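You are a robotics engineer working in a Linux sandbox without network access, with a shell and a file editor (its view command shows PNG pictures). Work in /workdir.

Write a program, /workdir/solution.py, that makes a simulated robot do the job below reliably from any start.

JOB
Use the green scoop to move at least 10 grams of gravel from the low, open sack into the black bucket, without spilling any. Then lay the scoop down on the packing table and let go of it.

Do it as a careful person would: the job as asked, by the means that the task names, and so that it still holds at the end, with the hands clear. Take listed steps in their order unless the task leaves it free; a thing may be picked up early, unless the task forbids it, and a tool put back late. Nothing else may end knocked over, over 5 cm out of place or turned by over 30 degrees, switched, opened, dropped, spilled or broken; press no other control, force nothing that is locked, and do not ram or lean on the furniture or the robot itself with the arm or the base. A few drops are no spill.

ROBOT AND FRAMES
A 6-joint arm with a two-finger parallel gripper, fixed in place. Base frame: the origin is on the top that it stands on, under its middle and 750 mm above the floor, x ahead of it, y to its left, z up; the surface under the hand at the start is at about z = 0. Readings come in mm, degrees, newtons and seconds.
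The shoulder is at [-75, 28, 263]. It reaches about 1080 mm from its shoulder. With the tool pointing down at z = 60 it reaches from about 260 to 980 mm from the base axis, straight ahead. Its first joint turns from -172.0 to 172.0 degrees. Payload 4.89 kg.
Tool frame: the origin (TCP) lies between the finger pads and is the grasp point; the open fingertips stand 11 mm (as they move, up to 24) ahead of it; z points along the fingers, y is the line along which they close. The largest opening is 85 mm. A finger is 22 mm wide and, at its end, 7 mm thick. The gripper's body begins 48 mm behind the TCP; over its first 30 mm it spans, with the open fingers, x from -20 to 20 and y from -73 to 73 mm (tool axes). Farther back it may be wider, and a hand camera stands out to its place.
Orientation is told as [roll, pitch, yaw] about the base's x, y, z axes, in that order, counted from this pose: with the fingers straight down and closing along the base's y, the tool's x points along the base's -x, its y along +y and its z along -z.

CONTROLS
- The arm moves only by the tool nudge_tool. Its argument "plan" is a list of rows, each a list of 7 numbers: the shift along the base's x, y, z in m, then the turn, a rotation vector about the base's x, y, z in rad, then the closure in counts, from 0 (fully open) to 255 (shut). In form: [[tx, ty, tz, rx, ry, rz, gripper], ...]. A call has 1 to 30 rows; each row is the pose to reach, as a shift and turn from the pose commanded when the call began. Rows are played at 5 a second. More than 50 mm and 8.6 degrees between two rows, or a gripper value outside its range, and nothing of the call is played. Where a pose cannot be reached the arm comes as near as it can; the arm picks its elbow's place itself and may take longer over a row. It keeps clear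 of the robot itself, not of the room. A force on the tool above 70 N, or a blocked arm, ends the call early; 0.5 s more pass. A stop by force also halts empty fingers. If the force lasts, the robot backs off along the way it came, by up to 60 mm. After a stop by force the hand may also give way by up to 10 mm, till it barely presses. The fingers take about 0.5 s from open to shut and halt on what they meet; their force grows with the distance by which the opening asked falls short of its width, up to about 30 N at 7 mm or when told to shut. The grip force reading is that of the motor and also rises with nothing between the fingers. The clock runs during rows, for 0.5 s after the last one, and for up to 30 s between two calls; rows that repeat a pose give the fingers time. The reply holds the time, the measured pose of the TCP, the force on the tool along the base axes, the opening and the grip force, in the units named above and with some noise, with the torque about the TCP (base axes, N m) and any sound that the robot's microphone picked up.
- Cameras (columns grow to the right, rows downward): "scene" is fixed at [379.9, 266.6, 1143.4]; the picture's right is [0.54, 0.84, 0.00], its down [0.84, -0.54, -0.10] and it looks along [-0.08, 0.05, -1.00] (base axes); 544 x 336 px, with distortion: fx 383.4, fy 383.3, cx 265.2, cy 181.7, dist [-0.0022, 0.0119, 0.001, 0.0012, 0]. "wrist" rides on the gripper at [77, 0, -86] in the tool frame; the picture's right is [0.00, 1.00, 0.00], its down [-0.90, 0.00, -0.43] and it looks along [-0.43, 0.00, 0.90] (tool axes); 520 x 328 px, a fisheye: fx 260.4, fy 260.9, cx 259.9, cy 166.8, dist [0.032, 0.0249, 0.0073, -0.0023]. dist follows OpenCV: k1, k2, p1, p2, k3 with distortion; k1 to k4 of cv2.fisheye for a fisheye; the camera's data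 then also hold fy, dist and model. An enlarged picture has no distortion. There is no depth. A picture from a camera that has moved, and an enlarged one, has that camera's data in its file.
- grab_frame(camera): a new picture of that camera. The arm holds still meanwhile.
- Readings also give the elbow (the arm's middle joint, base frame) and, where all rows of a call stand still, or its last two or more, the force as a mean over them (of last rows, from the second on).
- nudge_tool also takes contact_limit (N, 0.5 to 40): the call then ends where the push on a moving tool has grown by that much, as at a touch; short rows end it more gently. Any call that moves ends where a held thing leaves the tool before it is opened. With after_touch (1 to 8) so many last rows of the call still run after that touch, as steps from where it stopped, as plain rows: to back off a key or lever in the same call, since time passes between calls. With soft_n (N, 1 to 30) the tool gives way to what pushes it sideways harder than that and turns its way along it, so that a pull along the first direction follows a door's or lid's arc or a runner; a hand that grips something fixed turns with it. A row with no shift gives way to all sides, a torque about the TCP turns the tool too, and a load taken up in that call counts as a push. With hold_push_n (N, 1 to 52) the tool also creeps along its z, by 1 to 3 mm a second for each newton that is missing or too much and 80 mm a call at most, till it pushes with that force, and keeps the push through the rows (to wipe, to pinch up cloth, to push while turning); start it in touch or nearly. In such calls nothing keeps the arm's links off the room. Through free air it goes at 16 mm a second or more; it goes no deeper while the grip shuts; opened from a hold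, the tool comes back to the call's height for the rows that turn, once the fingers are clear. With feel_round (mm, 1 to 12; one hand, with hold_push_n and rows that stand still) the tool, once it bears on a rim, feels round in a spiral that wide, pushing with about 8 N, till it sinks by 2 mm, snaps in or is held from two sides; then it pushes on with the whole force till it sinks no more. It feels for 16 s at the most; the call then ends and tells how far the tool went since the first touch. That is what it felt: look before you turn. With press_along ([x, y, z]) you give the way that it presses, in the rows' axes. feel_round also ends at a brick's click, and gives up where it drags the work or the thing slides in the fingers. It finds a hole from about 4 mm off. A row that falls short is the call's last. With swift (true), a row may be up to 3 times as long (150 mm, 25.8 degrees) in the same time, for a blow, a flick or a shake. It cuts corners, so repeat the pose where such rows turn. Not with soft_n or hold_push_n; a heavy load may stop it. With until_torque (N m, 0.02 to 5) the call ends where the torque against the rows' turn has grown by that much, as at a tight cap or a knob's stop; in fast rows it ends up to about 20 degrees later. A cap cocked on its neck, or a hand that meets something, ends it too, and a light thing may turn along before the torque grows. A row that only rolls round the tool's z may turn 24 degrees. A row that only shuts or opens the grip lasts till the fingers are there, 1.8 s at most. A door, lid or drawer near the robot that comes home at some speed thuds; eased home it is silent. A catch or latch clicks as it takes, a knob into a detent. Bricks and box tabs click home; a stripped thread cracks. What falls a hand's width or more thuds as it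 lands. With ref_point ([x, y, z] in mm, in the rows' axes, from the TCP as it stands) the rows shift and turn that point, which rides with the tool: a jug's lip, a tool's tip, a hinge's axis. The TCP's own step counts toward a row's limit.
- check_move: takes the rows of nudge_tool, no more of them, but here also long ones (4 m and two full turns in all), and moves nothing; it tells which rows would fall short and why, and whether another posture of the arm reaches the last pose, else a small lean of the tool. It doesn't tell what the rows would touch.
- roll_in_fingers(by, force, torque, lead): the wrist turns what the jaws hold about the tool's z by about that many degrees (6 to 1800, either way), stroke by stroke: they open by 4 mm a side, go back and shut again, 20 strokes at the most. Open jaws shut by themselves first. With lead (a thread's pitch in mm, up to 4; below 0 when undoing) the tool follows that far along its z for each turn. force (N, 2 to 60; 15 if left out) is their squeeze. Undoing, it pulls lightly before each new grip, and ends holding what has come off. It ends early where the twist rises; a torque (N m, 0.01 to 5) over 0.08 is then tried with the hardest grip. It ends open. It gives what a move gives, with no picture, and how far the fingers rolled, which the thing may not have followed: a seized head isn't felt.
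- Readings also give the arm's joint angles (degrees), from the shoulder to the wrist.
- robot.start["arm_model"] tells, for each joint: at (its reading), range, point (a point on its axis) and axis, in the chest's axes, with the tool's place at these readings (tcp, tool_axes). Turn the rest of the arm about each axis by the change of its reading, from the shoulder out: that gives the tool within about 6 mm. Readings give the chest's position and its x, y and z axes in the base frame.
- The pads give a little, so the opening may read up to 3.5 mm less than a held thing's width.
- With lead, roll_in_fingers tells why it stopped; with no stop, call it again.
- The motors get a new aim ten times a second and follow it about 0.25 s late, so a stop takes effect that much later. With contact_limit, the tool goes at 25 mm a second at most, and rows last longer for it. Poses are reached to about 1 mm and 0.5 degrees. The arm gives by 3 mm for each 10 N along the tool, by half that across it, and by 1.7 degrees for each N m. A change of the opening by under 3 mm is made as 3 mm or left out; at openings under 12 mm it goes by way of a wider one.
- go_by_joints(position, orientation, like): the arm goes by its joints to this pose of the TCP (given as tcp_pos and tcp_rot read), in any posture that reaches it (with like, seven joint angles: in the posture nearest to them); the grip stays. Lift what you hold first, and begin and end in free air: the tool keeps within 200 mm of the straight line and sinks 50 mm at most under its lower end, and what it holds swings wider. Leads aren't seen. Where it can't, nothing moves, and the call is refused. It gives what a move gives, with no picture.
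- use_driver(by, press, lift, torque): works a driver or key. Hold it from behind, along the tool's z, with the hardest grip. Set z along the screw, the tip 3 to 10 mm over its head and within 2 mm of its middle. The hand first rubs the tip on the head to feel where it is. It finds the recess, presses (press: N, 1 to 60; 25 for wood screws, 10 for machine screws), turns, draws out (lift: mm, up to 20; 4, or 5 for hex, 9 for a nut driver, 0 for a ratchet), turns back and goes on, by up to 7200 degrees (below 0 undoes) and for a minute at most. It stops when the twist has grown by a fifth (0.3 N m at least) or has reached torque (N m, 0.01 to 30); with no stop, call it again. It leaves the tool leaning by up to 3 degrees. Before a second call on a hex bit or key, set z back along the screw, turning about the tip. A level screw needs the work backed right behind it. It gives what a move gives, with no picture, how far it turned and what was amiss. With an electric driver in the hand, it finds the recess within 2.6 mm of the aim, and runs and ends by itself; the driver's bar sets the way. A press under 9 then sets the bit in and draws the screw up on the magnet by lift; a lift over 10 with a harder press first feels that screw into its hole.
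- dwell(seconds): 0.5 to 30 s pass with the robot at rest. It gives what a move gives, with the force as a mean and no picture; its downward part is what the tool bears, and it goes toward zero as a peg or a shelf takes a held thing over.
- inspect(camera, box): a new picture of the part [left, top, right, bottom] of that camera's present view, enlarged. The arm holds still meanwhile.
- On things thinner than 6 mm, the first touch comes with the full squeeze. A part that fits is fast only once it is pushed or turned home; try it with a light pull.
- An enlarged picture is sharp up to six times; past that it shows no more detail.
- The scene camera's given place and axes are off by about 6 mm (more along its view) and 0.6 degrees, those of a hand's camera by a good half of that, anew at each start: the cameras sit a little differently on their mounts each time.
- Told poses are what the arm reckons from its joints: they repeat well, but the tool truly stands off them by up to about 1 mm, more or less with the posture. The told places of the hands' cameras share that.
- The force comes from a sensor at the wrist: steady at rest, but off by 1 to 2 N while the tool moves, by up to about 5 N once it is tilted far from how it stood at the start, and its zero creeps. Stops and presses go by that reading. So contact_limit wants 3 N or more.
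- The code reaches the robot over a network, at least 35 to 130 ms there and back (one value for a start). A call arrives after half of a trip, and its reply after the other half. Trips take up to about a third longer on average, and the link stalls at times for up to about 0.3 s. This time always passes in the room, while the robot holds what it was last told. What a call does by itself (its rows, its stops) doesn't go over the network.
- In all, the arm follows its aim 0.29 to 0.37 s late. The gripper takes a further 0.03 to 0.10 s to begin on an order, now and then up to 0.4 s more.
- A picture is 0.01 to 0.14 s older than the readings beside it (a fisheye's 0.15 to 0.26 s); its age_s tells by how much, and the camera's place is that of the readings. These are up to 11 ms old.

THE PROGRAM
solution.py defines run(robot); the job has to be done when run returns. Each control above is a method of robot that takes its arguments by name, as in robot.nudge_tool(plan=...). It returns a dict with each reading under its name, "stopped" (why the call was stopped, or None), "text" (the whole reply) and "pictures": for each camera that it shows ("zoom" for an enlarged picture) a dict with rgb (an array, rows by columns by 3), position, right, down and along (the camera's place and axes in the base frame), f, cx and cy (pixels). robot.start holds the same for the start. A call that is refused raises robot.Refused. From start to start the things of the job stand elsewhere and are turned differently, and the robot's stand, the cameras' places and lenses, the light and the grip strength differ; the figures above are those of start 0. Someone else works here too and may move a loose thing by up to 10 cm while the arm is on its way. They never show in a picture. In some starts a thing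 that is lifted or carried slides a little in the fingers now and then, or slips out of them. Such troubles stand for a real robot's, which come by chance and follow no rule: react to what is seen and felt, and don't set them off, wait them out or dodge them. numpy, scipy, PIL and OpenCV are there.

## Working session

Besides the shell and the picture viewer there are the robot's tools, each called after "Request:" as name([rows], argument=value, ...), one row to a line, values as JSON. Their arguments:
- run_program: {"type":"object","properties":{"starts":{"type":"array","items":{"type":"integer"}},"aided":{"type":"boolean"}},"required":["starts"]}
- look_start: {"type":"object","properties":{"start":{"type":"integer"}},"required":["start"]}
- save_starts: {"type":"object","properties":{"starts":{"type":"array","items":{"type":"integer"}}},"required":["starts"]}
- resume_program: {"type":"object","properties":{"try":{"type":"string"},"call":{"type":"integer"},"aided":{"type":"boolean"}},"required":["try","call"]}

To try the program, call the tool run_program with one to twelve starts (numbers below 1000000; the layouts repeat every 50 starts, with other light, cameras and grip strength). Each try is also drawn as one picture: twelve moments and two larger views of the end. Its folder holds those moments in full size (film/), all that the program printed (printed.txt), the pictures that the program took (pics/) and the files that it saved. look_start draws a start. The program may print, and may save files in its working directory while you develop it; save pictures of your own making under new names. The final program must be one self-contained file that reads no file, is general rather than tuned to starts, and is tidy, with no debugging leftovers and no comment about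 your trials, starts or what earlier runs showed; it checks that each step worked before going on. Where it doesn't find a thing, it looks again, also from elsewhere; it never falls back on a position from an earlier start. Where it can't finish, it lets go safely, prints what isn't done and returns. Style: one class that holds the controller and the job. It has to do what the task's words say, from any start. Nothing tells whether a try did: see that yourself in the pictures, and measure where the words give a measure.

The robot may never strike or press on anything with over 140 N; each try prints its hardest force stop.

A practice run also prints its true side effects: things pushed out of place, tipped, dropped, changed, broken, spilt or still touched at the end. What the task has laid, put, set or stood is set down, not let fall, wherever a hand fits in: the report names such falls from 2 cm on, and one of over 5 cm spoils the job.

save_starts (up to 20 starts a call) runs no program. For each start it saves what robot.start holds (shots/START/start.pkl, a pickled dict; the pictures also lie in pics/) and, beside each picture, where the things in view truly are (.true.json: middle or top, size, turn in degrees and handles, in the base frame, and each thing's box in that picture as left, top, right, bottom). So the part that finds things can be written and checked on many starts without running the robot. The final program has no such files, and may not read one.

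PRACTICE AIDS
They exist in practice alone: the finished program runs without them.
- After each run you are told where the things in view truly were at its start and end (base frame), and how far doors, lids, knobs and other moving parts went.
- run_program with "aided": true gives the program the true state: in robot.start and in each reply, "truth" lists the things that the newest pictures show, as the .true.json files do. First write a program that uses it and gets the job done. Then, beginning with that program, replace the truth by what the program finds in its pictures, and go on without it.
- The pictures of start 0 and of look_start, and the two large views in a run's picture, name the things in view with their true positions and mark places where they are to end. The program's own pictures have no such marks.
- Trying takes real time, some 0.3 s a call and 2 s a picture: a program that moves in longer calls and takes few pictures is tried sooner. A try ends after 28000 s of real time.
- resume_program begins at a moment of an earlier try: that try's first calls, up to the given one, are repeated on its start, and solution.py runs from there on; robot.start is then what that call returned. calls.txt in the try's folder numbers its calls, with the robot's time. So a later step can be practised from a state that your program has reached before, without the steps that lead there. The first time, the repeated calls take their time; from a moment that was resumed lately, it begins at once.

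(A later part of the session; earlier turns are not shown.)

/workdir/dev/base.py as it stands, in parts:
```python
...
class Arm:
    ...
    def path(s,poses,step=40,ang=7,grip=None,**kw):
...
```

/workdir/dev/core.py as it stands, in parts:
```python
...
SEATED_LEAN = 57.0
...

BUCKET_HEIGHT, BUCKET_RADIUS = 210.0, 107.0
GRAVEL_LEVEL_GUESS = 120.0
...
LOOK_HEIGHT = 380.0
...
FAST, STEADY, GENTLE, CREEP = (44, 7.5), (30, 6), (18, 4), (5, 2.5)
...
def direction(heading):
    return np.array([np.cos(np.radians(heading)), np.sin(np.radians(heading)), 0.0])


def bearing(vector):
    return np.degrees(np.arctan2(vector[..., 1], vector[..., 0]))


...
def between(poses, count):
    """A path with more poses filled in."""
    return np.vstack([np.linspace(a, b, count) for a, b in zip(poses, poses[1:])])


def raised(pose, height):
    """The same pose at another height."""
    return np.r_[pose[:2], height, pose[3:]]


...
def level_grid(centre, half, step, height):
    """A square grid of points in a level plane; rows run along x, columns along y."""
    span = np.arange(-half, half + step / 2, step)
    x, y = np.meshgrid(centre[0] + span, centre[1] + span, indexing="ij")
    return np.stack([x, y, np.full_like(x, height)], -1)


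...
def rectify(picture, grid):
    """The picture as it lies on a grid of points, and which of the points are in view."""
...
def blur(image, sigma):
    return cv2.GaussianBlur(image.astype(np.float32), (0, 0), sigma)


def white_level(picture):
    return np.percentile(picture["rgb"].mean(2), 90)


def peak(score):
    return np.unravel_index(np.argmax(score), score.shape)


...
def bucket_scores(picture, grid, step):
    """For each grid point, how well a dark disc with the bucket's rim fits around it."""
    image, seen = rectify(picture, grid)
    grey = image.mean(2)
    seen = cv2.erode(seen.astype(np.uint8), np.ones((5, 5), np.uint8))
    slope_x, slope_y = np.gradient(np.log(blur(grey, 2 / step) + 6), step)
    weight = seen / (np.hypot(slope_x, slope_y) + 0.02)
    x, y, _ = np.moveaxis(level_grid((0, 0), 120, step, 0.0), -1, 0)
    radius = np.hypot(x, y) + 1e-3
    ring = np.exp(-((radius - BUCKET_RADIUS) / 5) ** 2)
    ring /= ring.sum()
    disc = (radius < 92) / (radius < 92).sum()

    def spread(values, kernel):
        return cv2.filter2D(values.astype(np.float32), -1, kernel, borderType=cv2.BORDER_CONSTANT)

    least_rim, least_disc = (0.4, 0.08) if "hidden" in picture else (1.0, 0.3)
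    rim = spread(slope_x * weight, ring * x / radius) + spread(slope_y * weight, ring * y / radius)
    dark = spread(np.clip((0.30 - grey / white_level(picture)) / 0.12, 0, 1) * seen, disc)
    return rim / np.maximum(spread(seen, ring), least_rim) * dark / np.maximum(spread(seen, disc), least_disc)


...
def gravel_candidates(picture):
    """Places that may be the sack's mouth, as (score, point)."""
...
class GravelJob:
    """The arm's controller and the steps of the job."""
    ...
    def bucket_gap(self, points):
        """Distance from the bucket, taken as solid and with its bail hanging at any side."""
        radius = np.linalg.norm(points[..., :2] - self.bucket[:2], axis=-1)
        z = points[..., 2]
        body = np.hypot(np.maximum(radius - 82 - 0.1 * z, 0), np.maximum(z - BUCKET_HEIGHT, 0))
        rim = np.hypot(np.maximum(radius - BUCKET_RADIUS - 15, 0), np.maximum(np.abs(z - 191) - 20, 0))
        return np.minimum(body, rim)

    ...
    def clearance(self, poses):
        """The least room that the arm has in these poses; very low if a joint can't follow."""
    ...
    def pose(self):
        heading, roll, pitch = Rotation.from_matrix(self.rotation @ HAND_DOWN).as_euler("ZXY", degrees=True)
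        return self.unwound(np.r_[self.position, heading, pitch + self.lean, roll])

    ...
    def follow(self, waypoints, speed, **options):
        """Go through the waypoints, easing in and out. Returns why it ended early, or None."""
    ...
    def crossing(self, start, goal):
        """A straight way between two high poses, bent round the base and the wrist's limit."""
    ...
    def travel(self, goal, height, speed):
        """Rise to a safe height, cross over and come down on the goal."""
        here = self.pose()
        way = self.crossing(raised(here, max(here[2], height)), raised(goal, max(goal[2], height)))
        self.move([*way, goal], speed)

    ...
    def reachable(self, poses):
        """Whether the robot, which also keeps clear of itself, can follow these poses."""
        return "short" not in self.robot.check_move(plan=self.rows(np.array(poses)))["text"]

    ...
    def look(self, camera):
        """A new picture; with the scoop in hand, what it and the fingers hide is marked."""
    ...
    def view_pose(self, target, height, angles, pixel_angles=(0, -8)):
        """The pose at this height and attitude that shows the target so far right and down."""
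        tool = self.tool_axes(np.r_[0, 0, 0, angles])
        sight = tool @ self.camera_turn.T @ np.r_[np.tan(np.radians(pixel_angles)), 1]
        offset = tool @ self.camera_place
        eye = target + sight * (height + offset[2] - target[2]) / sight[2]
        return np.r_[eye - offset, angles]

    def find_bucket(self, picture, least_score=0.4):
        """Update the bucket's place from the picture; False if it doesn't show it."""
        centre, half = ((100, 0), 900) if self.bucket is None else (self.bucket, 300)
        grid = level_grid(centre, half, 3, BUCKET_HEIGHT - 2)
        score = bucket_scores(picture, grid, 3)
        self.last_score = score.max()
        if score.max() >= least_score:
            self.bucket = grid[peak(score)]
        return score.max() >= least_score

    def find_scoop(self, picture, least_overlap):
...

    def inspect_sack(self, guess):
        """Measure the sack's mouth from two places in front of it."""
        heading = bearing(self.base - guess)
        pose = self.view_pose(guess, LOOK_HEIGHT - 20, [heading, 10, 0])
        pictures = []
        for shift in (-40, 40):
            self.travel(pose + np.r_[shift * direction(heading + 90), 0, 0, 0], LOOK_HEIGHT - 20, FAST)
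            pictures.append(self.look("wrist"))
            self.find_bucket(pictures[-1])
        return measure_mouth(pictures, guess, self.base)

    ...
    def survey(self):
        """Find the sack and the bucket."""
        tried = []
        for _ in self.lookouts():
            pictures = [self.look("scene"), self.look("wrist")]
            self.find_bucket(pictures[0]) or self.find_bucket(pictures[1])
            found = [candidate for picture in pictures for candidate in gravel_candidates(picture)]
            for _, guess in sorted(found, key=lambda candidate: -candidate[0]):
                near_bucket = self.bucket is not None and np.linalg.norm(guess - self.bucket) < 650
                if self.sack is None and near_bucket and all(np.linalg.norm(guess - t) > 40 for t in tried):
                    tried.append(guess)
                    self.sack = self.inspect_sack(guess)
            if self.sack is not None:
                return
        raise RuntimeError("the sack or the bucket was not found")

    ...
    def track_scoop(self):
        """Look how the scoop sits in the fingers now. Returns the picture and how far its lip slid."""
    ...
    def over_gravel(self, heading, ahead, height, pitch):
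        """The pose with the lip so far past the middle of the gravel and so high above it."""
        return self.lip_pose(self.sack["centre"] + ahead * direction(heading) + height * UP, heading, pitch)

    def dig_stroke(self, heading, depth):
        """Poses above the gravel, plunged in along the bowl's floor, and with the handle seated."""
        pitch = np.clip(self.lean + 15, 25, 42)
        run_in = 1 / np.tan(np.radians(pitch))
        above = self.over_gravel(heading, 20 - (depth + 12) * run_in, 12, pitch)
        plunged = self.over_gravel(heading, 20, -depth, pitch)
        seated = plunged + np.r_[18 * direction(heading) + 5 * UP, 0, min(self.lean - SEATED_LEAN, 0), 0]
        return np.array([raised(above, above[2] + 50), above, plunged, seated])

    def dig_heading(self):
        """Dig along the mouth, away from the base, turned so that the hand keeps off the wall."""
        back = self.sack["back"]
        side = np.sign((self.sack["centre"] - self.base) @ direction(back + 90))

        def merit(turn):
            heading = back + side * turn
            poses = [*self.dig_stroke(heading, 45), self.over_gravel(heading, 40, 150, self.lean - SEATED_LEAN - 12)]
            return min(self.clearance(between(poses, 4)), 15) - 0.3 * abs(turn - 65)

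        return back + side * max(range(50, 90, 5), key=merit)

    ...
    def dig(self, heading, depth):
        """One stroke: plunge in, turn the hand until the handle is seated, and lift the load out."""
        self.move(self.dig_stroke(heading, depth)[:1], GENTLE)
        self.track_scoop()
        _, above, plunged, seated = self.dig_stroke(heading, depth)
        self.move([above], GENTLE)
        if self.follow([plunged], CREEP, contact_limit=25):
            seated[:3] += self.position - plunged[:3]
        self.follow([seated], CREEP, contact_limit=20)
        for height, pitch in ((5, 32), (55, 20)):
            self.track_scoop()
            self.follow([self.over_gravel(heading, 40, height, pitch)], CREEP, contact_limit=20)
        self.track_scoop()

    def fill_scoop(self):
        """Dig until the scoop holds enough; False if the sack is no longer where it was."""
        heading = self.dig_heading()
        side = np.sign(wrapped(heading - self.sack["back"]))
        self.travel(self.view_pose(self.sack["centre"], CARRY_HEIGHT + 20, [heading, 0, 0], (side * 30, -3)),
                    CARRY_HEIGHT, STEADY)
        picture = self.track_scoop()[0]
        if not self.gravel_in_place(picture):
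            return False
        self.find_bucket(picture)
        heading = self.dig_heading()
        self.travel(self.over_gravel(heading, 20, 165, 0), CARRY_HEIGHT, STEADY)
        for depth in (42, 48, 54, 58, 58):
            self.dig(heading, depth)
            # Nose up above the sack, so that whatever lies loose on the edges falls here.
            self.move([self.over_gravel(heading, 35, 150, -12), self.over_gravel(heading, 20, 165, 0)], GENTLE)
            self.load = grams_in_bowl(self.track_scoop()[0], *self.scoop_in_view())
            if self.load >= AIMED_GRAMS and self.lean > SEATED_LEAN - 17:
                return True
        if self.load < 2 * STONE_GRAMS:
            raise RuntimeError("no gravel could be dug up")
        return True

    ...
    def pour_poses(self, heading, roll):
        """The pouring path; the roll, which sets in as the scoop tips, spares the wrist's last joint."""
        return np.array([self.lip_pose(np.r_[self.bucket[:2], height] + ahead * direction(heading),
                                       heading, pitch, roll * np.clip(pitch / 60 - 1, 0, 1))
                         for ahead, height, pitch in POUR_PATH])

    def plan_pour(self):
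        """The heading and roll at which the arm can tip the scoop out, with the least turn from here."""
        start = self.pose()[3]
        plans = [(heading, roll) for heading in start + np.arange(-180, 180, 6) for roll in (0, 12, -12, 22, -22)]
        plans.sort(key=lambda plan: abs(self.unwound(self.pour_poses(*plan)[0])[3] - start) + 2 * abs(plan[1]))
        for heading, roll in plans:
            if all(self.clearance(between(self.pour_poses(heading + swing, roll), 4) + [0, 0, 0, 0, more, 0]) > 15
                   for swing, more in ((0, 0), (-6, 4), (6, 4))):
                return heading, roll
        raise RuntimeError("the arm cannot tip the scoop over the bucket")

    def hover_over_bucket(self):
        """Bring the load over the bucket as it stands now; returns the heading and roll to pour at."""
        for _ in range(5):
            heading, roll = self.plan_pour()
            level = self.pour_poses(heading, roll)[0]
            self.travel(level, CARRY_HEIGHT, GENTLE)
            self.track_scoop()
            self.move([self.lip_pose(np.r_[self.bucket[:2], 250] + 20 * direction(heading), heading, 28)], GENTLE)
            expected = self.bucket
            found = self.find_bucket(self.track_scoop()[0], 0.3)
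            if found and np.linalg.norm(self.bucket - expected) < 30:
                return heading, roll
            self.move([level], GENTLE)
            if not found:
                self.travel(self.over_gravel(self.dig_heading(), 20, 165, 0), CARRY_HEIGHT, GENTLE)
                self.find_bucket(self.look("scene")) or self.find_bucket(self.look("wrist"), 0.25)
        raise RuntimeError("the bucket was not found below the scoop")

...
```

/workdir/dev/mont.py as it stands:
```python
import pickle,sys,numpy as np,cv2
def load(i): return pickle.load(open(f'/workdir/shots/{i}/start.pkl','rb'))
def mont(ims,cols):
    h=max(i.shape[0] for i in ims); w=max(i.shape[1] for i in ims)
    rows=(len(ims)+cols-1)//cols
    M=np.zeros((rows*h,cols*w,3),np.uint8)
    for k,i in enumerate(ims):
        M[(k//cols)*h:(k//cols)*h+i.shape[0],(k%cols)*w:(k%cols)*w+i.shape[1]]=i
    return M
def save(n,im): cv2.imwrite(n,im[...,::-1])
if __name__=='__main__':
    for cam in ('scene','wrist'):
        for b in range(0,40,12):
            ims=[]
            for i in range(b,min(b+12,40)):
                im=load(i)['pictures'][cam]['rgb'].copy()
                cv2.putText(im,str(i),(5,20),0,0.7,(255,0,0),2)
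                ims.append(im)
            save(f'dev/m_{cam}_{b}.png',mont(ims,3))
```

```bash
cd /workdir; cat dev/dbg.py dev/full.py dev/emb.py dev/show.py dev/col.py; ls runs; ls runs/012*; python3 dev/show.py 012_start3
```

```text
import pickle,time,glob,traceback
np.set_printoptions(precision=1,suppress=True,linewidth=200)
def truth(r,n='plastic scoop'):
    for t in r.get('truth',[]) or []:
        if t['name']==n: return t['centre'],t['yaw'],t['tilt']
def brief(r): return ' '.join(str(r[k]) for k in ('t','tcp_pos','tcp_rot','wrist_force','wrist_torque','opening','grasp_force'))
class Spy:
    def __init__(s,robot): s.r=robot; s.last={}
    def __getattr__(s,n):
        f=getattr(s.r,n)
        if n in('grab_frame','inspect'):
            def g(**k): s.last=f(**k); return s.last
            return g
        return f
class Dbg(GravelJob):
    log=[]; tag=''; lines=[]
    def __init__(s,robot): super().__init__(Spy(robot))
    def say(s,*a): s.lines.append(' '.join(str(x) for x in a))
    def note(s,pic):
        s.log.append(dict(pic=pic,truth=s.robot.last.get('truth'),reading={k:v for k,v in s.reading.items() if k not in('pictures','truth')},state={k:v for k,v in s.__dict__.items() if k not in('robot','reading')},tag=s.tag))
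        return pic
    def look(s,camera): return s.note(super().look(camera))
    def zoom(s,camera,box): return s.note(super().zoom(camera,box))
    def play(s,poses,**o):
        try: t=super().play(poses,**o)
        except RuntimeError: print('LOST',s.tag,s.reading['stopped'],brief(s.reading)); raise
        finally:
            if 'heard' in s.reading['text']: print('HEARD',s.tag,s.reading['t'],[l for l in s.reading['text'].split('\n') if 'heard' in l])
        if t: print('STOP',s.tag,t,brief(s.reading))
        else:
            j=s.solve_arm(poses[-1])[0][0]; e=np.abs(j-np.delete(s.reading['joint angles'],2)).max()
            if e>3: print('JOINTS',s.tag,j,s.reading['joint angles'])
        s.say('  play',s.tag,brief(s.reading),'clr',round(s.clearance(poses[-1])) if s.sack is not None else '')
        return t
    def track_scoop(s):
        r=super().track_scoop(); turn=attitude(s.pose()[3:]); o=s.position-turn@s.grip_point
        s.say('track',len(s.log)-1,s.tag,s.grip_point,round(s.lean,1),'q',round(s.quality,2),'slid',round(r[1],1),'lip',o+turn@LIP,'pitch',round(s.pose()[4],1),'c',o+turn@[0,0,21.5],truth(s.robot.last)); return r
    def find_bucket(s,p,*a):
        r=super().find_bucket(p,*a); s.say('bucket',len(s.log)-1,r,round(float(s.last_score),2),s.bucket); return r
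    def gravel_in_place(s,p):
        r=super().gravel_in_place(p); s.say('gravel',len(s.log)-1,r,np.round(s.last_gravel,3).tolist()); return r
    def dump(s):
        pickle.dump(s.log,open('log.pkl','wb')); open('trace.txt','w').write('\n'.join(s.lines)+'\n')
    @classmethod
    def restore(c,robot,state):
        s=c.__new__(c); s.__dict__.update(state); s.robot=Spy(robot)
        s.reading=robot.dwell(seconds=0.5); s.position,s.rotation=tool_pose(s.reading)
        return s
def _wrap(n):
    f=getattr(GravelJob,n)
    def g(s,*a,**k):
        old=s.tag; s.tag=n
        try: r=f(s,*a,**k)
        except Exception: s.say(traceback.format_exc()); raise
        finally: s.tag=old
        s.say('DONE',n,s.reading['t'],a,r,'load',round(s.load,1),'delivered',s.delivered,'lean',round(s.lean,1),'scoop',s.scoop,s.sack if n=='survey' else ''); return r
    setattr(Dbg,n,g)
for n in ('survey','take_scoop','dig','fill_scoop','hover_over_bucket','pour','check_bucket','lay_down'): _wrap(n)
def run(robot):
    j=Dbg(robot)
    try: j.run()
    finally:
        j.dump(); print(' | '.join(l[5:110] for l in j.lines if l.startswith('DONE') and l.split()[1] in('fill_scoop','check_bucket')))
"""python3 dev/emb.py xfile [RUN IDX]: build solution.py with the logged state embedded"""
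import sys,pickle,glob,base64
src=open('/workdir/dev/core.py').read()+open('/workdir/dev/dbg.py').read()
if len(sys.argv)>2:
    L=pickle.load(open(glob.glob(f'/workdir/runs/{sys.argv[2]}*')[0]+'/log.pkl','rb'))
    src+='\nimport base64\nSTATE=pickle.loads(base64.b64decode(%r))\n'%base64.b64encode(pickle.dumps(L[int(sys.argv[3])]['state']))
open('/workdir/solution.py','w').write(src+open(f'/workdir/dev/{sys.argv[1]}.py').read())
import sys,pickle,glob; sys.path.insert(0,'/workdir/dev')
from mont import *
run=glob.glob(f"/workdir/runs/{sys.argv[1]}*")[0]
L=pickle.load(open(run+'/log.pkl','rb'))
if len(sys.argv)==2:
    print(' '.join(f"{i}:{l['tag']}:{'w' if l['pic'].get('model')=='fisheye' else 's'}" for i,l in enumerate(L)))
else:
    idx=[int(a) for a in sys.argv[2].split(',')]; ims=[]
    for i in idx:
        im=L[i]['pic']['rgb'].copy(); cv2.putText(im,f"{i} {L[i]['tag']}",(5,20),0,0.6,(255,0,0),2); ims.append(im)
    M=mont(ims,int(sys.argv[3]) if len(sys.argv)>3 else 3)
    if len(sys.argv)>4: M=cv2.resize(M,None,fx=float(sys.argv[4]),fy=float(sys.argv[4]),interpolation=cv2.INTER_AREA)
    save('/workdir/dev/a.png',M)
import pickle,sys,json
sys.path.insert(0,'dev')
from mont import *; from cam import *
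def tr(i):
    T={}
    for c in ('wrist','scene'):
        for t in json.load(open(f'/workdir/shots/{i}/pics/000_{c}.true.json'))['things']: T[t['name']]=t
    return T
if __name__=='__main__':
  for i in range(40):
    d=load(i);T=tr(i);s=T['plastic scoop'];a=np.radians(s['yaw']);e=np.array([np.cos(a),np.sin(a),0])
    out=f'{i:2d}'
    for cn in('scene','wrist'):
        c=Cam(d['pictures'][cn]);im=cv2.GaussianBlur(c.rgb,(0,0),1).astype(float)
        def f(P):
            u,v=c.proj(P).round().astype(int)
            if not(0<=u<im.shape[1] and 0<=v<im.shape[0]): return '      -        '
            r,g,b=im[v,u]+8; return f'{g:4.0f} {np.log(g/r):5.2f} {np.log(g/b):5.2f}'
        p=np.array(s['centre']);p[2]=3
        sk=np.array(T['open gravel sack']['centre']);
        L=np.log(im+8);m=(im.max(2)<245)&(im.min(2)>60)
        gr=(L[...,1]-L[...,0])[m];gb=(L[...,1]-L[...,2])[m]
        out+=f' | {f(p+e*80)} ; {f(p+e*15)} ; cloth {f([380,sk[1]+90,0])} ; med {np.median(gr):5.2f} {np.median(gb):5.2f}'
    print(out)
002_start1
004_start0
005_start0
006_start0
007_start0
008_start3
009_start3
010_start3
011_start3
012_start0
012_start3
runs/012_start0:
calls.txt
film
film.png
log.pkl
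pics
printed.txt
solution.py
trace.txt

runs/012_start3:
calls.txt
film
film.png
log.pkl
pics
printed.txt
solution.py
trace.txt
0:survey:s 1:survey:w 2:survey:w 3:survey:w 4:take_scoop:s 5:take_scoop:w 6:take_scoop:s 7:take_scoop:w 8:take_scoop:w 9:take_scoop:w 10:take_scoop:s 11:take_scoop:w 12:take_scoop:w 13:take_scoop:s 14:take_scoop:w 15:take_scoop:w 16:take_scoop:w 17:take_scoop:w 18:take_scoop:w 19:fill_scoop:w 20:dig:w 21:dig:w 22:dig:w 23:dig:w 24:fill_scoop:w 25:dig:w 26:dig:w 27:dig:w 28:dig:w 29:fill_scoop:w 30:hover_over_bucket:w 31:hover_over_bucket:w 32:hover_over_bucket:s 33:hover_over_bucket:w 34:hover_over_bucket:w 35:hover_over_bucket:s 36:hover_over_bucket:w 37:hover_over_bucket:w 38:hover_over_bucket:s 39:hover_over_bucket:w 40:hover_over_bucket:w 41:hover_over_bucket:s 42:hover_over_bucket:w 43:hover_over_bucket:w 44:hover_over_bucket:s 45:hover_over_bucket:w 46:hover_over_bucket:w 47:hover_over_bucket:s 48:hover_over_bucket:w 49:hover_over_bucket:w 50:hover_over_bucket:s 51:hover_over_bucket:w 52:hover_over_bucket:w 53:hover_over_bucket:s 54:hover_over_bucket:w 55:hover_over_bucket:w 56:hover_over_bucket:s 57:hover_over_bucket:w 58:hover_over_bucket:w 59:hover_over_bucket:s 60:hover_over_bucket:w 61:hover_over_bucket:w 62:hover_over_bucket:s 63:hover_over_bucket:w 64:hover_over_bucket:w 65:hover_over_bucket:s 66:hover_over_bucket:w 67:hover_over_bucket:w 68:hover_over_bucket:s 69:hover_over_bucket:w 70:hover_over_bucket:w 71:hover_over_bucket:s 72:hover_over_bucket:w 73:hover_over_bucket:w 74:hover_over_bucket:s 75:hover_over_bucket:w 76:hover_over_bucket:w 77:hover_over_bucket:s 78:hover_over_bucket:w 79:hover_over_bucket:w 80:hover_over_bucket:s 81:hover_over_bucket:w 82:hover_over_bucket:w 83:hover_over_bucket:s 84:hover_over_bucket:w 85:hover_over_bucket:w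 86:hover_over_bucket:s 87:hover_over_bucket:w 88:hover_over_bucket:w 89:hover_over_bucket:s
```

```bash
cd /workdir; python3 dev/show.py 012_start3 0,1,2,7,19,24,29,30,31 3
```

```text
(no output)
```

View /workdir/dev/a.png

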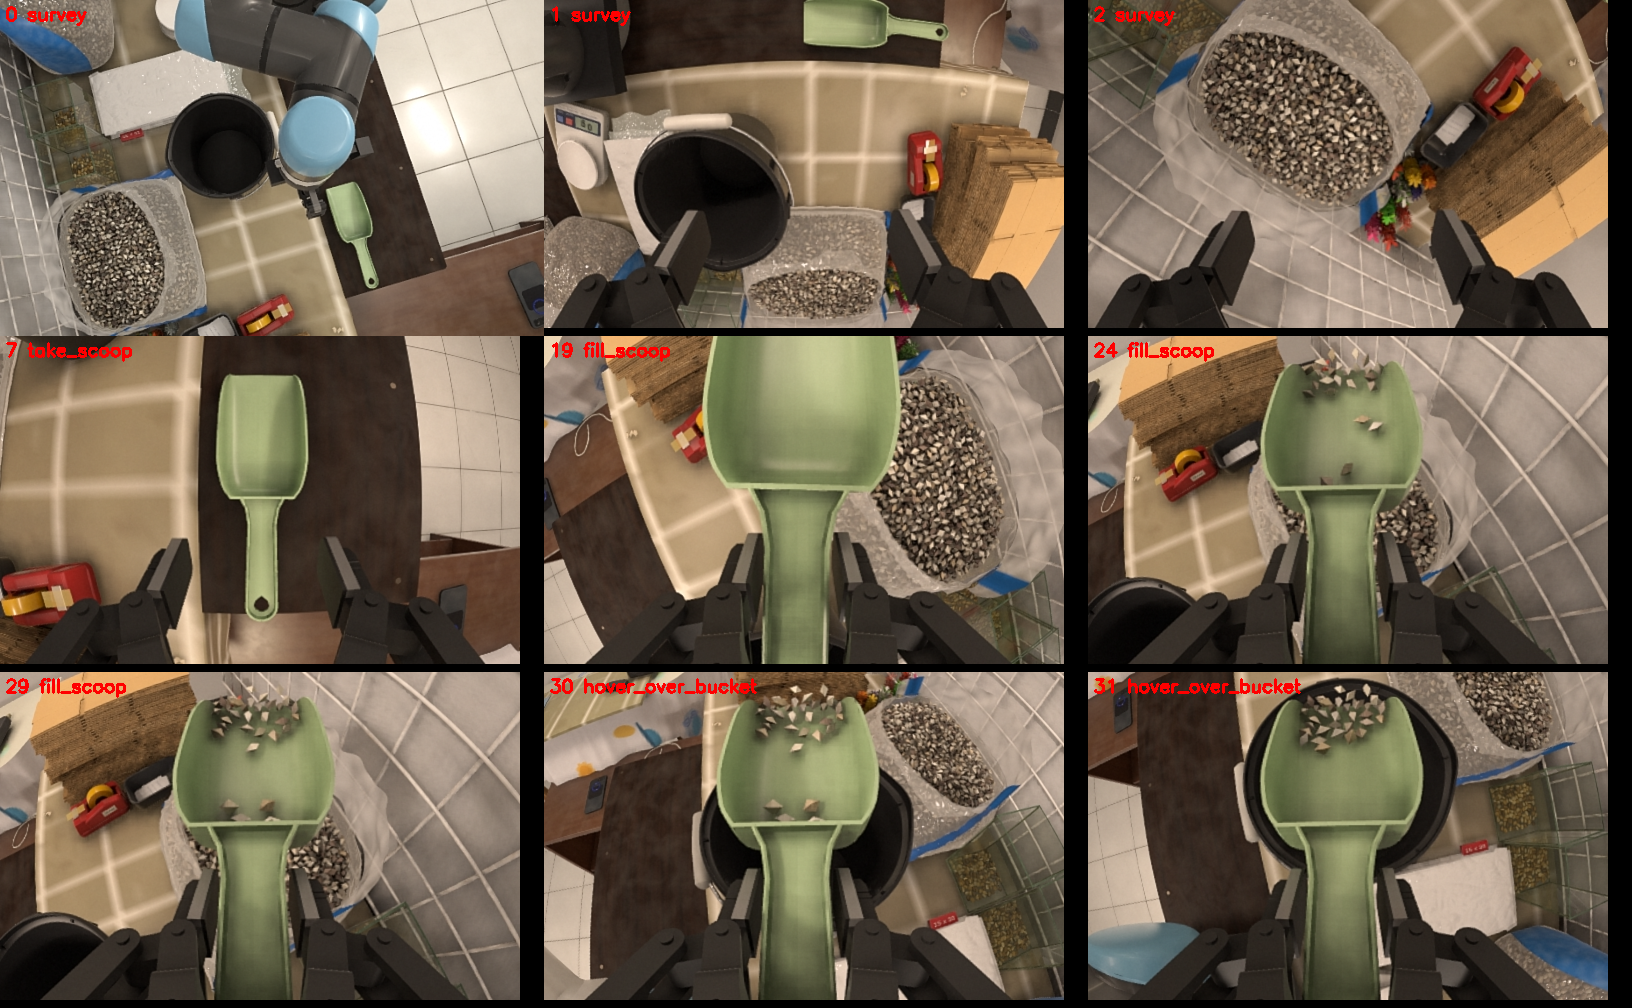

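```bash
cd /workdir; grep -v "^  play" runs/012_start3/trace.txt | head -60 | cut -c1-260; cat runs/012_start3/printed.txt | cut -c1-300 | head -30; cat dev/mont.py dev/t7.py
```

```text
bucket 1 True 0.64 [301. 333. 208.]
bucket 2 False 0.05 [301. 333. 208.]
bucket 3 False 0.04 [301. 333. 208.]
DONE survey 5.4 () None load 0.0 delivered 0.0 lean 0.0 scoop None {'centre': array([578.4, 456.3, 126.5]), 'back': np.float64(1.0123878891417493), 'half': array([104.1, 157. ])}
bucket 5 False 0.03 [301. 333. 208.]
bucket 6 True 0.71 [298. 333. 208.]
bucket 12 False 0.02 [298. 333. 208.]
bucket 13 True 0.7 [298. 333. 208.]
track 18 take_scoop [-46.   0.  34.] 25.0 q 0.95 slid 0.6 lip [ -8.  463.3 277. ] pitch 0.0 c [-18.6 588.8 296.5] ([-19.0, 588.0, 297.0], -87.0, 1)
DONE take_scoop 41.9 () None load 0.0 delivered 0.0 lean 25.0 scoop [-19.  588.8 -85.6] 
track 19 fill_scoop [-46.   0.  34.] 25.0 q 0.88 slid 1.0 lip [463.  644.3 298. ] pitch 0.0 c [411.7 529.2 317.5] ([414.0, 530.0, 317.0], 64.0, 1)
gravel 19 True [4656.0, 1.0, 0.09]
bucket 19 False 0.04 [298. 333. 208.]
track 20 dig [-46.   0.  34.] 25.0 q 0.73 slid 4.1 lip [560.3 415.8 188.5] pitch 40.0 c [526.2 339.1 284.4] ([528.0, 339.0, 284.0], 64.0, 39)
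track 21 dig [-43.    0.   29.2] 52.5 q 0.79 slid 78.1 lip [598.2 500.8 104.4] pitch 35.5 c [561.  417.4 193.4] ([562.0, 418.0, 191.0], 66.0, 34)
track 22 dig [-43.    0.   29.2] 52.5 q 0.77 slid 0.2 lip [594.6 492.9 131.5] pitch 32.0 c [555.4 404.7 214.8] ([558.0, 406.0, 214.0], 66.0, 30)
track 23 dig [-43.    0.   29.2] 52.5 q 0.81 slid 0.9 lip [594.6 492.9 181.5] pitch 20.0 c [549.2 390.8 242.9] ([552.0, 393.0, 243.0], 66.0, 18)
DONE dig 74.5 (np.float64(66.01238788914175), 42) None load 0.0 delivered 0.0 lean 52.5 scoop [-19.  588.8 -85.6] 
track 24 fill_scoop [-43.    0.   29.2] 52.5 q 0.71 slid 1.9 lip [586.5 474.6 291.5] pitch -0.0 c [535.3 359.5 311. ] ([538.0, 362.0, 312.0], 66.0, 2)
track 25 dig [-43.    0.   29.2] 52.5 q 0.73 slid 0.3 lip [559.4 413.7 188.5] pitch 42.0 c [526.6 340.1 287.3] ([529.0, 342.0, 286.0], 66.0, 40)
track 26 dig [-43.    0.   29.2] 52.5 q 0.72 slid 1.8 lip [598.  500.4  92.4] pitch 37.5 c [562.1 419.8 184.5] ([564.0, 419.0, 183.0], 66.0, 37)
track 27 dig [-43.    0.   29.2] 52.5 q 0.72 slid 0.2 lip [594.6 492.9 131.5] pitch 32.0 c [555.4 404.7 214.8] ([557.0, 407.0, 214.0], 66.0, 30)
track 28 dig [-43.    0.   29.2] 52.5 q 0.75 slid 0.7 lip [594.6 492.9 181.5] pitch 20.0 c [549.2 390.8 242.9] ([552.0, 393.0, 243.0], 66.0, 18)
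DONE dig 96.8 (np.float64(66.01238788914175), 48) None load 18.7 delivered 0.0 lean 52.5 scoop [-19.  588.8 -85.6] 
track 29 fill_scoop [-43.    0.   29.2] 52.5 q 0.72 slid 1.5 lip [586.5 474.6 291.5] pitch -0.0 c [535.3 359.5 311. ] ([537.0, 361.0, 312.0], 66.0, 3)
DONE fill_scoop 100.7 () True load 26.1 delivered 0.0 lean 52.5 scoop [-19.  588.8 -85.6] 
track 30 hover_over_bucket [-43.    0.   29.2] 52.5 q 0.75 slid 0.4 lip [304.2 362.3 290. ] pitch -0.0 c [278.1 239.1 309.5] ([279.0, 242.0, 311.0], 78.0, 3)
track 31 hover_over_bucket [-43.    0.   29.2] 52.5 q 0.72 slid 3.1 lip [302.2 352.6 250. ] pitch 28.0 c [280.9 252.7 326.4] ([282.0, 255.0, 327.0], 78.0, 26)
bucket 31 False 0.17 [298. 333. 208.]
bucket 32 True 0.66 [298. 333. 208.]
track 33 hover_over_bucket [-43.    0.   29.2] 52.5 q 0.76 slid 0.3 lip [304.2 362.3 290. ] pitch -0.0 c [278.1 239.1 309.5] ([279.0, 241.0, 311.0], 78.0, 3)
track 34 hover_over_bucket [-43.    0.   29.2] 52.5 q 0.73 slid 2.5 lip [302.2 352.6 250. ] pitch 28.0 c [280.9 252.7 326.4] ([282.0, 255.0, 326.0], 78.0, 26)
bucket 34 False 0.19 [298. 333. 208.]
bucket 35 True 0.66 [298. 333. 208.]
track 36 hover_over_bucket [-43.    0.   29.2] 52.5 q 0.74 slid 0.6 lip [304.2 362.3 290. ] pitch -0.0 c [278.1 239.1 309.5] ([279.0, 241.0, 311.0], 78.0, 3)
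track 37 hover_over_bucket [-43.    0.   29.2] 52.5 q 0.73 slid 2.5 lip [302.2 352.6 250. ] pitch 28.0 c [280.9 252.7 326.4] ([282.0, 255.0, 326.0], 78.0, 26)
bucket 37 False 0.18 [298. 333. 208.]
bucket 38 True 0.66 [298. 333. 208.]
track 39 hover_over_bucket [-43.    0.   29.2] 52.5 q 0.77 slid 0.5 lip [304.2 362.3 290. ] pitch -0.0 c [278.1 239.1 309.5] ([279.0, 242.0, 311.0], 78.0, 3)
track 40 hover_over_bucket [-43.    0.   29.2] 52.5 q 0.75 slid 2.1 lip [302.2 352.6 250. ] pitch 28.0 c [280.9 252.7 326.4] ([282.0, 255.0, 326.0], 78.0, 26)
bucket 40 False 0.2 [298. 333. 208.]
bucket 41 True 0.66 [298. 333. 208.]
track 42 hover_over_bucket [-43.    0.   29.2] 52.5 q 0.75 slid 0.6 lip [304.2 362.3 290. ] pitch -0.0 c [278.1 239.1 309.5] ([279.0, 241.0, 311.0], 78.0, 2)
track 43 hover_over_bucket [-43.    0.   29.2] 52.5 q 0.73 slid 2.5 lip [302.2 352.6 250. ] pitch 28.0 c [280.9 252.7 326.4] ([282.0, 254.0, 326.0], 78.0, 26)
bucket 43 False 0.18 [298. 333. 208.]
bucket 44 True 0.66 [298. 333. 208.]
Traceback (most recent call last):
  File "solution.py", line 1088, in g
    try: r=f(s,*a,**k)
           ~^^^^^^^^^^
  File "solution.py", line 903, in hover_over_bucket
    raise RuntimeError("the bucket was not found below the scoop")
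RuntimeError: the bucket was not found below the scoop

Traceback (most recent call last):
  File "solution.py", line 1088, in g
    try: r=f(s,*a,**k)
           ~^^^^^^^^^^
  File "solution.py", line 907, in pour
    heading, roll = self.hover_over_bucket()
Trouble: the bucket was not found below the scoop.
Trouble: the bucket was not found below the scoop.
Trouble: the bucket was not found below the scoop.
Trouble: the bucket was not found below the scoop.
Not done: less than 10 g of gravel was seen in the bucket.
Not done: the scoop was not seen lying on the table.
fill_scoop 100.7 () True load 26.1 delivered 0.0 lean 52.5 scoop [-19.  588.8 -85.6] 
import pickle,sys,numpy as np,cv2
def load(i): return pickle.load(open(f'/workdir/shots/{i}/start.pkl','rb'))
def mont(ims,cols):
    h=max(i.shape[0] for i in ims); w=max(i.shape[1] for i in ims)
    rows=(len(ims)+cols-1)//cols
    M=np.zeros((rows*h,cols*w,3),np.uint8)
    for k,i in enumerate(ims):
        M[(k//cols)*h:(k//cols)*h+i.shape[0],(k%cols)*w:(k%cols)*w+i.shape[1]]=i
    return M
def save(n,im): cv2.imwrite(n,im[...,::-1])
if __name__=='__main__':
    for cam in ('scene','wrist'):
        for b in range(0,40,12):
            ims=[]
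            for i in range(b,min(b+12,40)):
                im=load(i)['pictures'][cam]['rgb'].copy()
                cv2.putText(im,str(i),(5,20),0,0.7,(255,0,0),2)
                ims.append(im)
            save(f'dev/m_{cam}_{b}.png',mont(ims,3))
import sys,pickle; sys.path.insert(0,'dev')
from mont import *
exec(open('dev/core.py').read())
np.set_printoptions(precision=1,suppress=True,linewidth=200)
class R: pass
def mk(l,st=3):
    r=R(); r.start=load(st); j=GravelJob(r); S=l['state']
    j.position,j.rotation=S['position'],S['rotation']; j.bucket=S['bucket']; j.sack=S['sack']; j.scoop=S['scoop']
    j.lean=np.degrees(np.arctan2(S['mount'][0,2],-S['mount'][2,2])); j.grip_point=S['grip_point']
    j.fit_bias=S['first_slip']; j.held_fit=np.r_[j.grip_point,0,j.lean,0]+j.fit_bias
    r.grab_frame=lambda camera:{'pictures':{camera:l['pic']}}
    return j
for run,idx in (('010_start3',(0,3,10,13,23,26)),('011_start3',(0,1,2,3,6,11))):
  L=pickle.load(open(f'runs/{run}/log.pkl','rb'))
  for i in idx:
    j=mk(L[i]); p,sl=j.track_scoop(); g=grams_in_bowl(p,*j.scoop_in_view()); gb=j.gravel_in_place(p); j.find_bucket(p)
    print(run,i,L[i]['tag'],round(j.lean),'stones',round(g/1.5,1),gb,np.round(j.last_gravel,3).tolist(),'bucket',round(float(j.last_score),2),j.bucket)
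print(grams_in_bucket(L[13]['pic'],np.array([298,333,208.]))/1.5)
import time
for i in (0,):
    j=mk(pickle.load(open('runs/010_start3/log.pkl','rb'))[23]); t=time.time(); print(j.dig_heading(),time.time()-t,j.pour_heading(),time.time()-t)
    for lean in (25,35,45,57):
        j.lean=lean; h=j.pour_heading(); print(lean,h,j.clearance(between(j.pour_poses(h),4)),j.solve_arm(j.pour_poses(h))[0][-1])
```

```bash
cd /workdir; cat > dev/off.py <<'EOF'
import sys,pickle,glob; sys.path.insert(0,'/workdir/dev')
from mont import *
exec(open('/workdir/dev/core.py').read())
np.set_printoptions(precision=1,suppress=True,linewidth=200)
def LOG(n): return pickle.load(open(glob.glob(f'/workdir/runs/{n}*')[0]+'/log.pkl','rb'))
class R: pass
def mk(l):
    j=GravelJob.__new__(GravelJob); j.__dict__.update(l['state']); j.reading=l['reading']
    r=R(); r.grab_frame=lambda camera:{'pictures':{camera:l['pic']}}; j.robot=r
    return j
EOF
cat > dev/t9.py <<'EOF'
from off import *
L=LOG('012_start3'); ims=[]
for i in (1,30,31):
    p=L[i]['pic']; print(p['position'])
    grid=level_grid((300,310),200,1,208)
    im,seen=rectify(p,grid); im=(255*(im/255)**0.5).astype(np.uint8); im[~seen]=im[~seen]//2+np.array([100,0,0],np.uint8)
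    for r in (103,112): cv2.circle(im,(200,200),r,(0,255,255),1)
    ims.append(im)
    g=level_grid((300,310),300,3,208); s=bucket_scores(p,g,3); print(s.max(),g[peak(s)])
save('/workdir/dev/a.png',mont(ims,3))
EOF
cd dev; python3 t9.py
```

```text
[103.7 436.9 482.1]
0.49340227 [303. 301. 208.]
[264.3 177.  430.5]
0.15466724 [306. 316. 208.]
[280.6 252.5 464. ]
0.17694372 [306. 316. 208.]
```

View /workdir/dev/a.png

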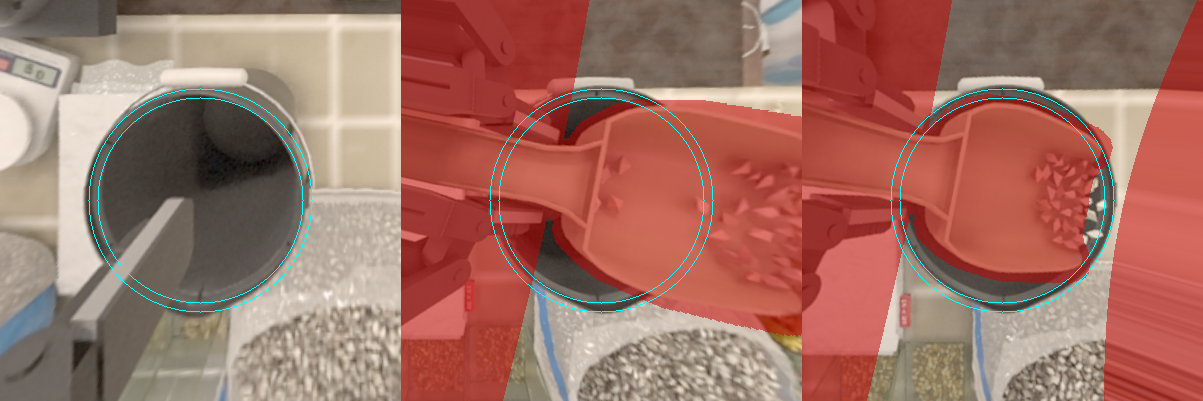

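```bash
cd /workdir; cat > dev/t10.py <<'EOF'
from off import *
import json
def tr(i):
    T={}
    for c in ('wrist','scene'):
        for t in json.load(open(f'/workdir/shots/{i}/pics/000_{c}.true.json'))['things']: T[t['name']]=t
    return T
def scores(picture, grid, step, R=110,sig=5,D=103,least=(0.4,0.1)):
    image, seen = rectify(picture, grid)
    grey = image.mean(2)
    seen = cv2.erode(seen.astype(np.uint8), np.ones((3, 3), np.uint8))
    slope_x, slope_y = np.gradient(np.log(blur(grey, 2 / step) + 6), step)
    weight = seen / (np.hypot(slope_x, slope_y) + 0.02)
    x, y, _ = np.moveaxis(level_grid((0, 0), 126, step, 0.0), -1, 0)
    radius = np.hypot(x, y) + 1e-3
    ring = np.exp(-((radius - R) / sig) ** 2); ring /= ring.sum()
    disc = (radius < D) / (radius < D).sum()
    def spread(values, kernel): return cv2.filter2D(values.astype(np.float32), -1, kernel, borderType=cv2.BORDER_CONSTANT)
    least_rim, least_disc = least if "hidden" in picture else (1.0, 0.3)
    rim = spread(slope_x * weight, ring * x / radius) + spread(slope_y * weight, ring * y / radius)
    dark = spread(np.clip((0.30 - grey / white_level(picture)) / 0.12, 0, 1) * seen, disc)
    return rim / np.maximum(spread(seen, ring), least_rim) * dark / np.maximum(spread(seen, disc), least_disc)
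data=[]
name=[n for n in tr(0) if 'bucket' in n][0]
for i in range(40):
    d=load(i); b=tr(i).get(name)
    if b is None: continue
    for c in ('scene','wrist'): data.append((c,i,d['pictures'][c],np.array(b['centre'])))
L=LOG('012_start3')
for i in (19,24,29,30,31,34): data.append(('held',i,L[i]['pic'],np.array([300,310,0])))
for kw in (dict(R=107,D=92),dict(R=110,D=103),dict(R=112,D=105),dict(R=111,D=104,sig=4)):
    print(kw); out={}
    for c,i,p,b in data:
        g=level_grid(b,450,3,208); s=scores(p,g,3,**kw); dist=np.linalg.norm(g[...,:2]-b[:2],axis=2)
        st=np.where(dist<35,s,-1); out.setdefault(c,[]).append((st.max(),dist[peak(st)],s[dist>45].max()))
    for c,o in out.items():
        o=np.array(o)
        if c=='held': print(c,np.round(o,2).tolist())
        else:
            m=o[:,0]>0.3; print(c,len(o),'n>.3',m.sum(),'n>.4',(o[:,0]>0.4).sum(),'median',np.median(o[m,0]).round(2),'err med/max',np.median(o[m,1]).round(1),o[m,1].max().round(1),'false',np.sort(o[:,2])[-3:].round(2).tolist())
EOF
cd dev; time python3 t10.py
```

```text
{'R': 107, 'D': 92}
scene 40 n>.3 38 n>.4 36 median 0.65 err med/max 11.4 25.6 false [0.31, 0.33, 0.42]
wrist 40 n>.3 23 n>.4 16 median 0.48 err med/max 6.0 33.5 false [0.24, 0.24, 0.25]
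held [[0.0, 15.3, 0.04], [0.0, 34.99, 0.06], [0.0, 34.99, 0.06], [0.21, 8.49, 0.12], [0.25, 8.49, 0.12], [0.25, 6.71, 0.12]]
{'R': 110, 'D': 103}
scene 40 n>.3 37 n>.4 35 median 0.59 err med/max 9.5 28.5 false [0.3, 0.32, 0.39]
wrist 40 n>.3 19 n>.4 10 median 0.44 err med/max 6.0 32.3 false [0.22, 0.22, 0.23]
held [[0.0, 10.82, 0.04], [0.0, 34.21, 0.05], [0.0, 34.99, 0.06], [0.26, 6.0, 0.11], [0.39, 6.0, 0.11], [0.38, 6.0, 0.12]]
{'R': 112, 'D': 105}
scene 40 n>.3 37 n>.4 35 median 0.52 err med/max 9.5 31.3 false [0.3, 0.33, 0.39]
wrist 40 n>.3 18 n>.4 10 median 0.41 err med/max 6.0 18.0 false [0.21, 0.22, 0.24]
held [[0.0, 27.66, 0.04], [0.0, 34.99, 0.05], [0.0, 34.21, 0.06], [0.28, 6.0, 0.11], [0.4, 4.24, 0.12], [0.41, 4.24, 0.12]]
{'R': 111, 'D': 104, 'sig': 4}
scene 40 n>.3 37 n>.4 35 median 0.6 err med/max 10.8 31.3 false [0.31, 0.33, 0.4]
wrist 40 n>.3 22 n>.4 12 median 0.42 err med/max 6.0 34.2 false [0.22, 0.23, 0.24]
held [[0.0, 26.83, 0.04], [0.0, 33.54, 0.05], [0.0, 34.21, 0.06], [0.31, 6.0, 0.12], [0.42, 6.71, 0.13], [0.44, 6.71, 0.13]]
real	0m13.201s
user	0m12.436s
sys	0m0.929s
```

```bash
cd /workdir; cp dev/core.py dev/core_v2.py; python3 - <<'EOF'
import re
s=open('dev/core.py').read()
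def rep(a,b,n=1):
    global s
    assert s.count(a)==n,(a,s.count(a))
    s=s.replace(a,b)
rep("BUCKET_HEIGHT, BUCKET_RADIUS = 210.0, 107.0","BUCKET_HEIGHT, BUCKET_RADIUS = 210.0, 110.0")
rep("seen = cv2.erode(seen.astype(np.uint8), np.ones((5, 5), np.uint8))\n    slope_x","seen = cv2.erode(seen.astype(np.uint8), np.ones((3, 3), np.uint8))\n    slope_x")
rep("level_grid((0, 0), 120, step, 0.0)","level_grid((0, 0), 123, step, 0.0)")
rep("ring = np.exp(-((radius - BUCKET_RADIUS) / 5) ** 2)","ring = np.exp(-((radius - BUCKET_RADIUS) / 4.5) ** 2)")
rep("disc = (radius < 92) / (radius < 92).sum()","disc = (radius < BUCKET_RADIUS - 7) / (radius < BUCKET_RADIUS - 7).sum()")
rep("(0.4, 0.08) if","(0.4, 0.1) if")
rep("radius - BUCKET_RADIUS - 15, 0)","radius - BUCKET_RADIUS - 12, 0)")
rep('''    def find_bucket(self, picture, least_score=0.4):
        """Update the bucket's place from the picture; False if it doesn't show it."""''','''    def find_bucket(self, picture, least_score=0.4, slack=35.0):
        """Update the bucket's place, if it is off by more than the slack; False if it isn't seen."""''')
rep('''        if score.max() >= least_score:
            self.bucket = grid[peak(score)]
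        return score.max() >= least_score
''','''        if score.max() < least_score:
            return False
        if self.bucket is None or np.linalg.norm(grid[peak(score)] - self.bucket) > slack:
            self.bucket = grid[peak(score)]
        return True
''')
rep('''    def inspect_sack(self, guess):''','''    def inspect_bucket(self):
        """Measure the bucket from straight above; False if it is not there."""
        for _ in range(3):
            guess = self.bucket
            self.travel(self.view_pose(guess, LOOK_HEIGHT, [bearing(self.base - guess), 0, 0], (0, -14)),
                        LOOK_HEIGHT, FAST)
            if not self.find_bucket(self.look("wrist"), 0.3, slack=0):
                break
            if np.linalg.norm(self.bucket - guess) < 45:
                return True
        self.bucket = None
        return False

    def inspect_sack(self, guess):''')
rep('''            pictures.append(self.look("wrist"))
            self.find_bucket(pictures[-1])
''','''            pictures.append(self.look("wrist"))
''')
rep('''            self.find_bucket(pictures[0]) or self.find_bucket(pictures[1])
            found = [candidate for picture in pictures for candidate in gravel_candidates(picture)]
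            for _, guess in sorted(found, key=lambda candidate: -candidate[0]):
                near_bucket = self.bucket is not None and np.linalg.norm(guess - self.bucket) < 650
                if self.sack is None and near_bucket and all(np.linalg.norm(guess - t) > 40 for t in tried):
                    tried.append(guess)
                    self.sack = self.inspect_sack(guess)
            if self.sack is not None:
                return
''','''            if not any(self.find_bucket(picture, 0.3) and self.inspect_bucket() for picture in pictures):
                continue
            found = [candidate for picture in pictures for candidate in gravel_candidates(picture)]
            for _, guess in sorted(found, key=lambda candidate: -candidate[0]):
                if np.linalg.norm(guess - self.bucket) < 650 and all(np.linalg.norm(guess - t) > 40 for t in tried):
                    tried.append(guess)
                    self.sack = self.inspect_sack(guess)
                    if self.sack is not None:
                        return
''')
a=s.index("    def dig_stroke(self"); b=s.index("    def dig_heading(self")
s=s[:a]+'''    def dig_stroke(self, heading, depth):
        """Poses above the gravel, plunged in along the bowl's floor, and with the handle seated."""
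        pitch = np.clip(self.lean + 15, 25, 42)
        run_in = min((depth + 12) / np.tan(np.radians(pitch)), 100)
        above = self.over_gravel(heading, -75, 12, pitch)
        plunged = self.over_gravel(heading, run_in - 75, -depth, pitch)
        seated = plunged + np.r_[15 * direction(heading), 0, min(self.lean - SEATED_LEAN, 0), 0]
        return np.array([raised(above, above[2] + 50), above, plunged, seated])

'''+s[b:]
rep('''        for height, pitch in ((5, 32), (55, 20)):
            self.track_scoop()
            self.follow([self.over_gravel(heading, 40, height, pitch)], CREEP, contact_limit=20)
''','''        for ahead, height, pitch in ((50, 5 - depth, 34), (55, 5, 26), (45, 55, 18)):
            self.track_scoop()
            self.follow([self.over_gravel(heading, ahead, height, pitch)], CREEP, contact_limit=20)
''')
rep("for depth in (42, 48, 54, 58, 58):","for depth in (46, 52, 58, 58):")
rep('''        for heading, roll in plans:
            if all(self.clearance(between(self.pour_poses(heading + swing, roll), 4) + [0, 0, 0, 0, more, 0]) > 15
                   for swing, more in ((0, 0), (-6, 4), (6, 4))):
                return heading, roll
''','''        for heading, roll in plans:
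            variants = [self.pour_poses(heading + swing, roll) + [0, 0, 0, 0, more, 0]
                        for swing, more in ((0, 0), (-6, 4), (6, 4))]
            if (all(self.clearance(between(poses, 4)) > 15 for poses in variants)
                    and all(self.reachable([*self.crossing(self.pose(), poses[0]), *poses]) for poses in variants)):
                return heading, roll
''')
rep("found = self.find_bucket(self.track_scoop()[0], 0.3)","found = self.find_bucket(self.track_scoop()[0], 0.22, slack=0)")
open('dev/core.py','w').write(s)
d=open('dev/dbg.py').read()
d=d.replace('''def find_bucket(s,p,*a):
        r=super().find_bucket(p,*a)''','''def find_bucket(s,p,*a,**k):
        r=super().find_bucket(p,*a,**k)''')
open('dev/dbg.py','w').write(d)
EOF
python3 dev/emb.py full; python3 -c "import solution"
```

```text
(no output)
```

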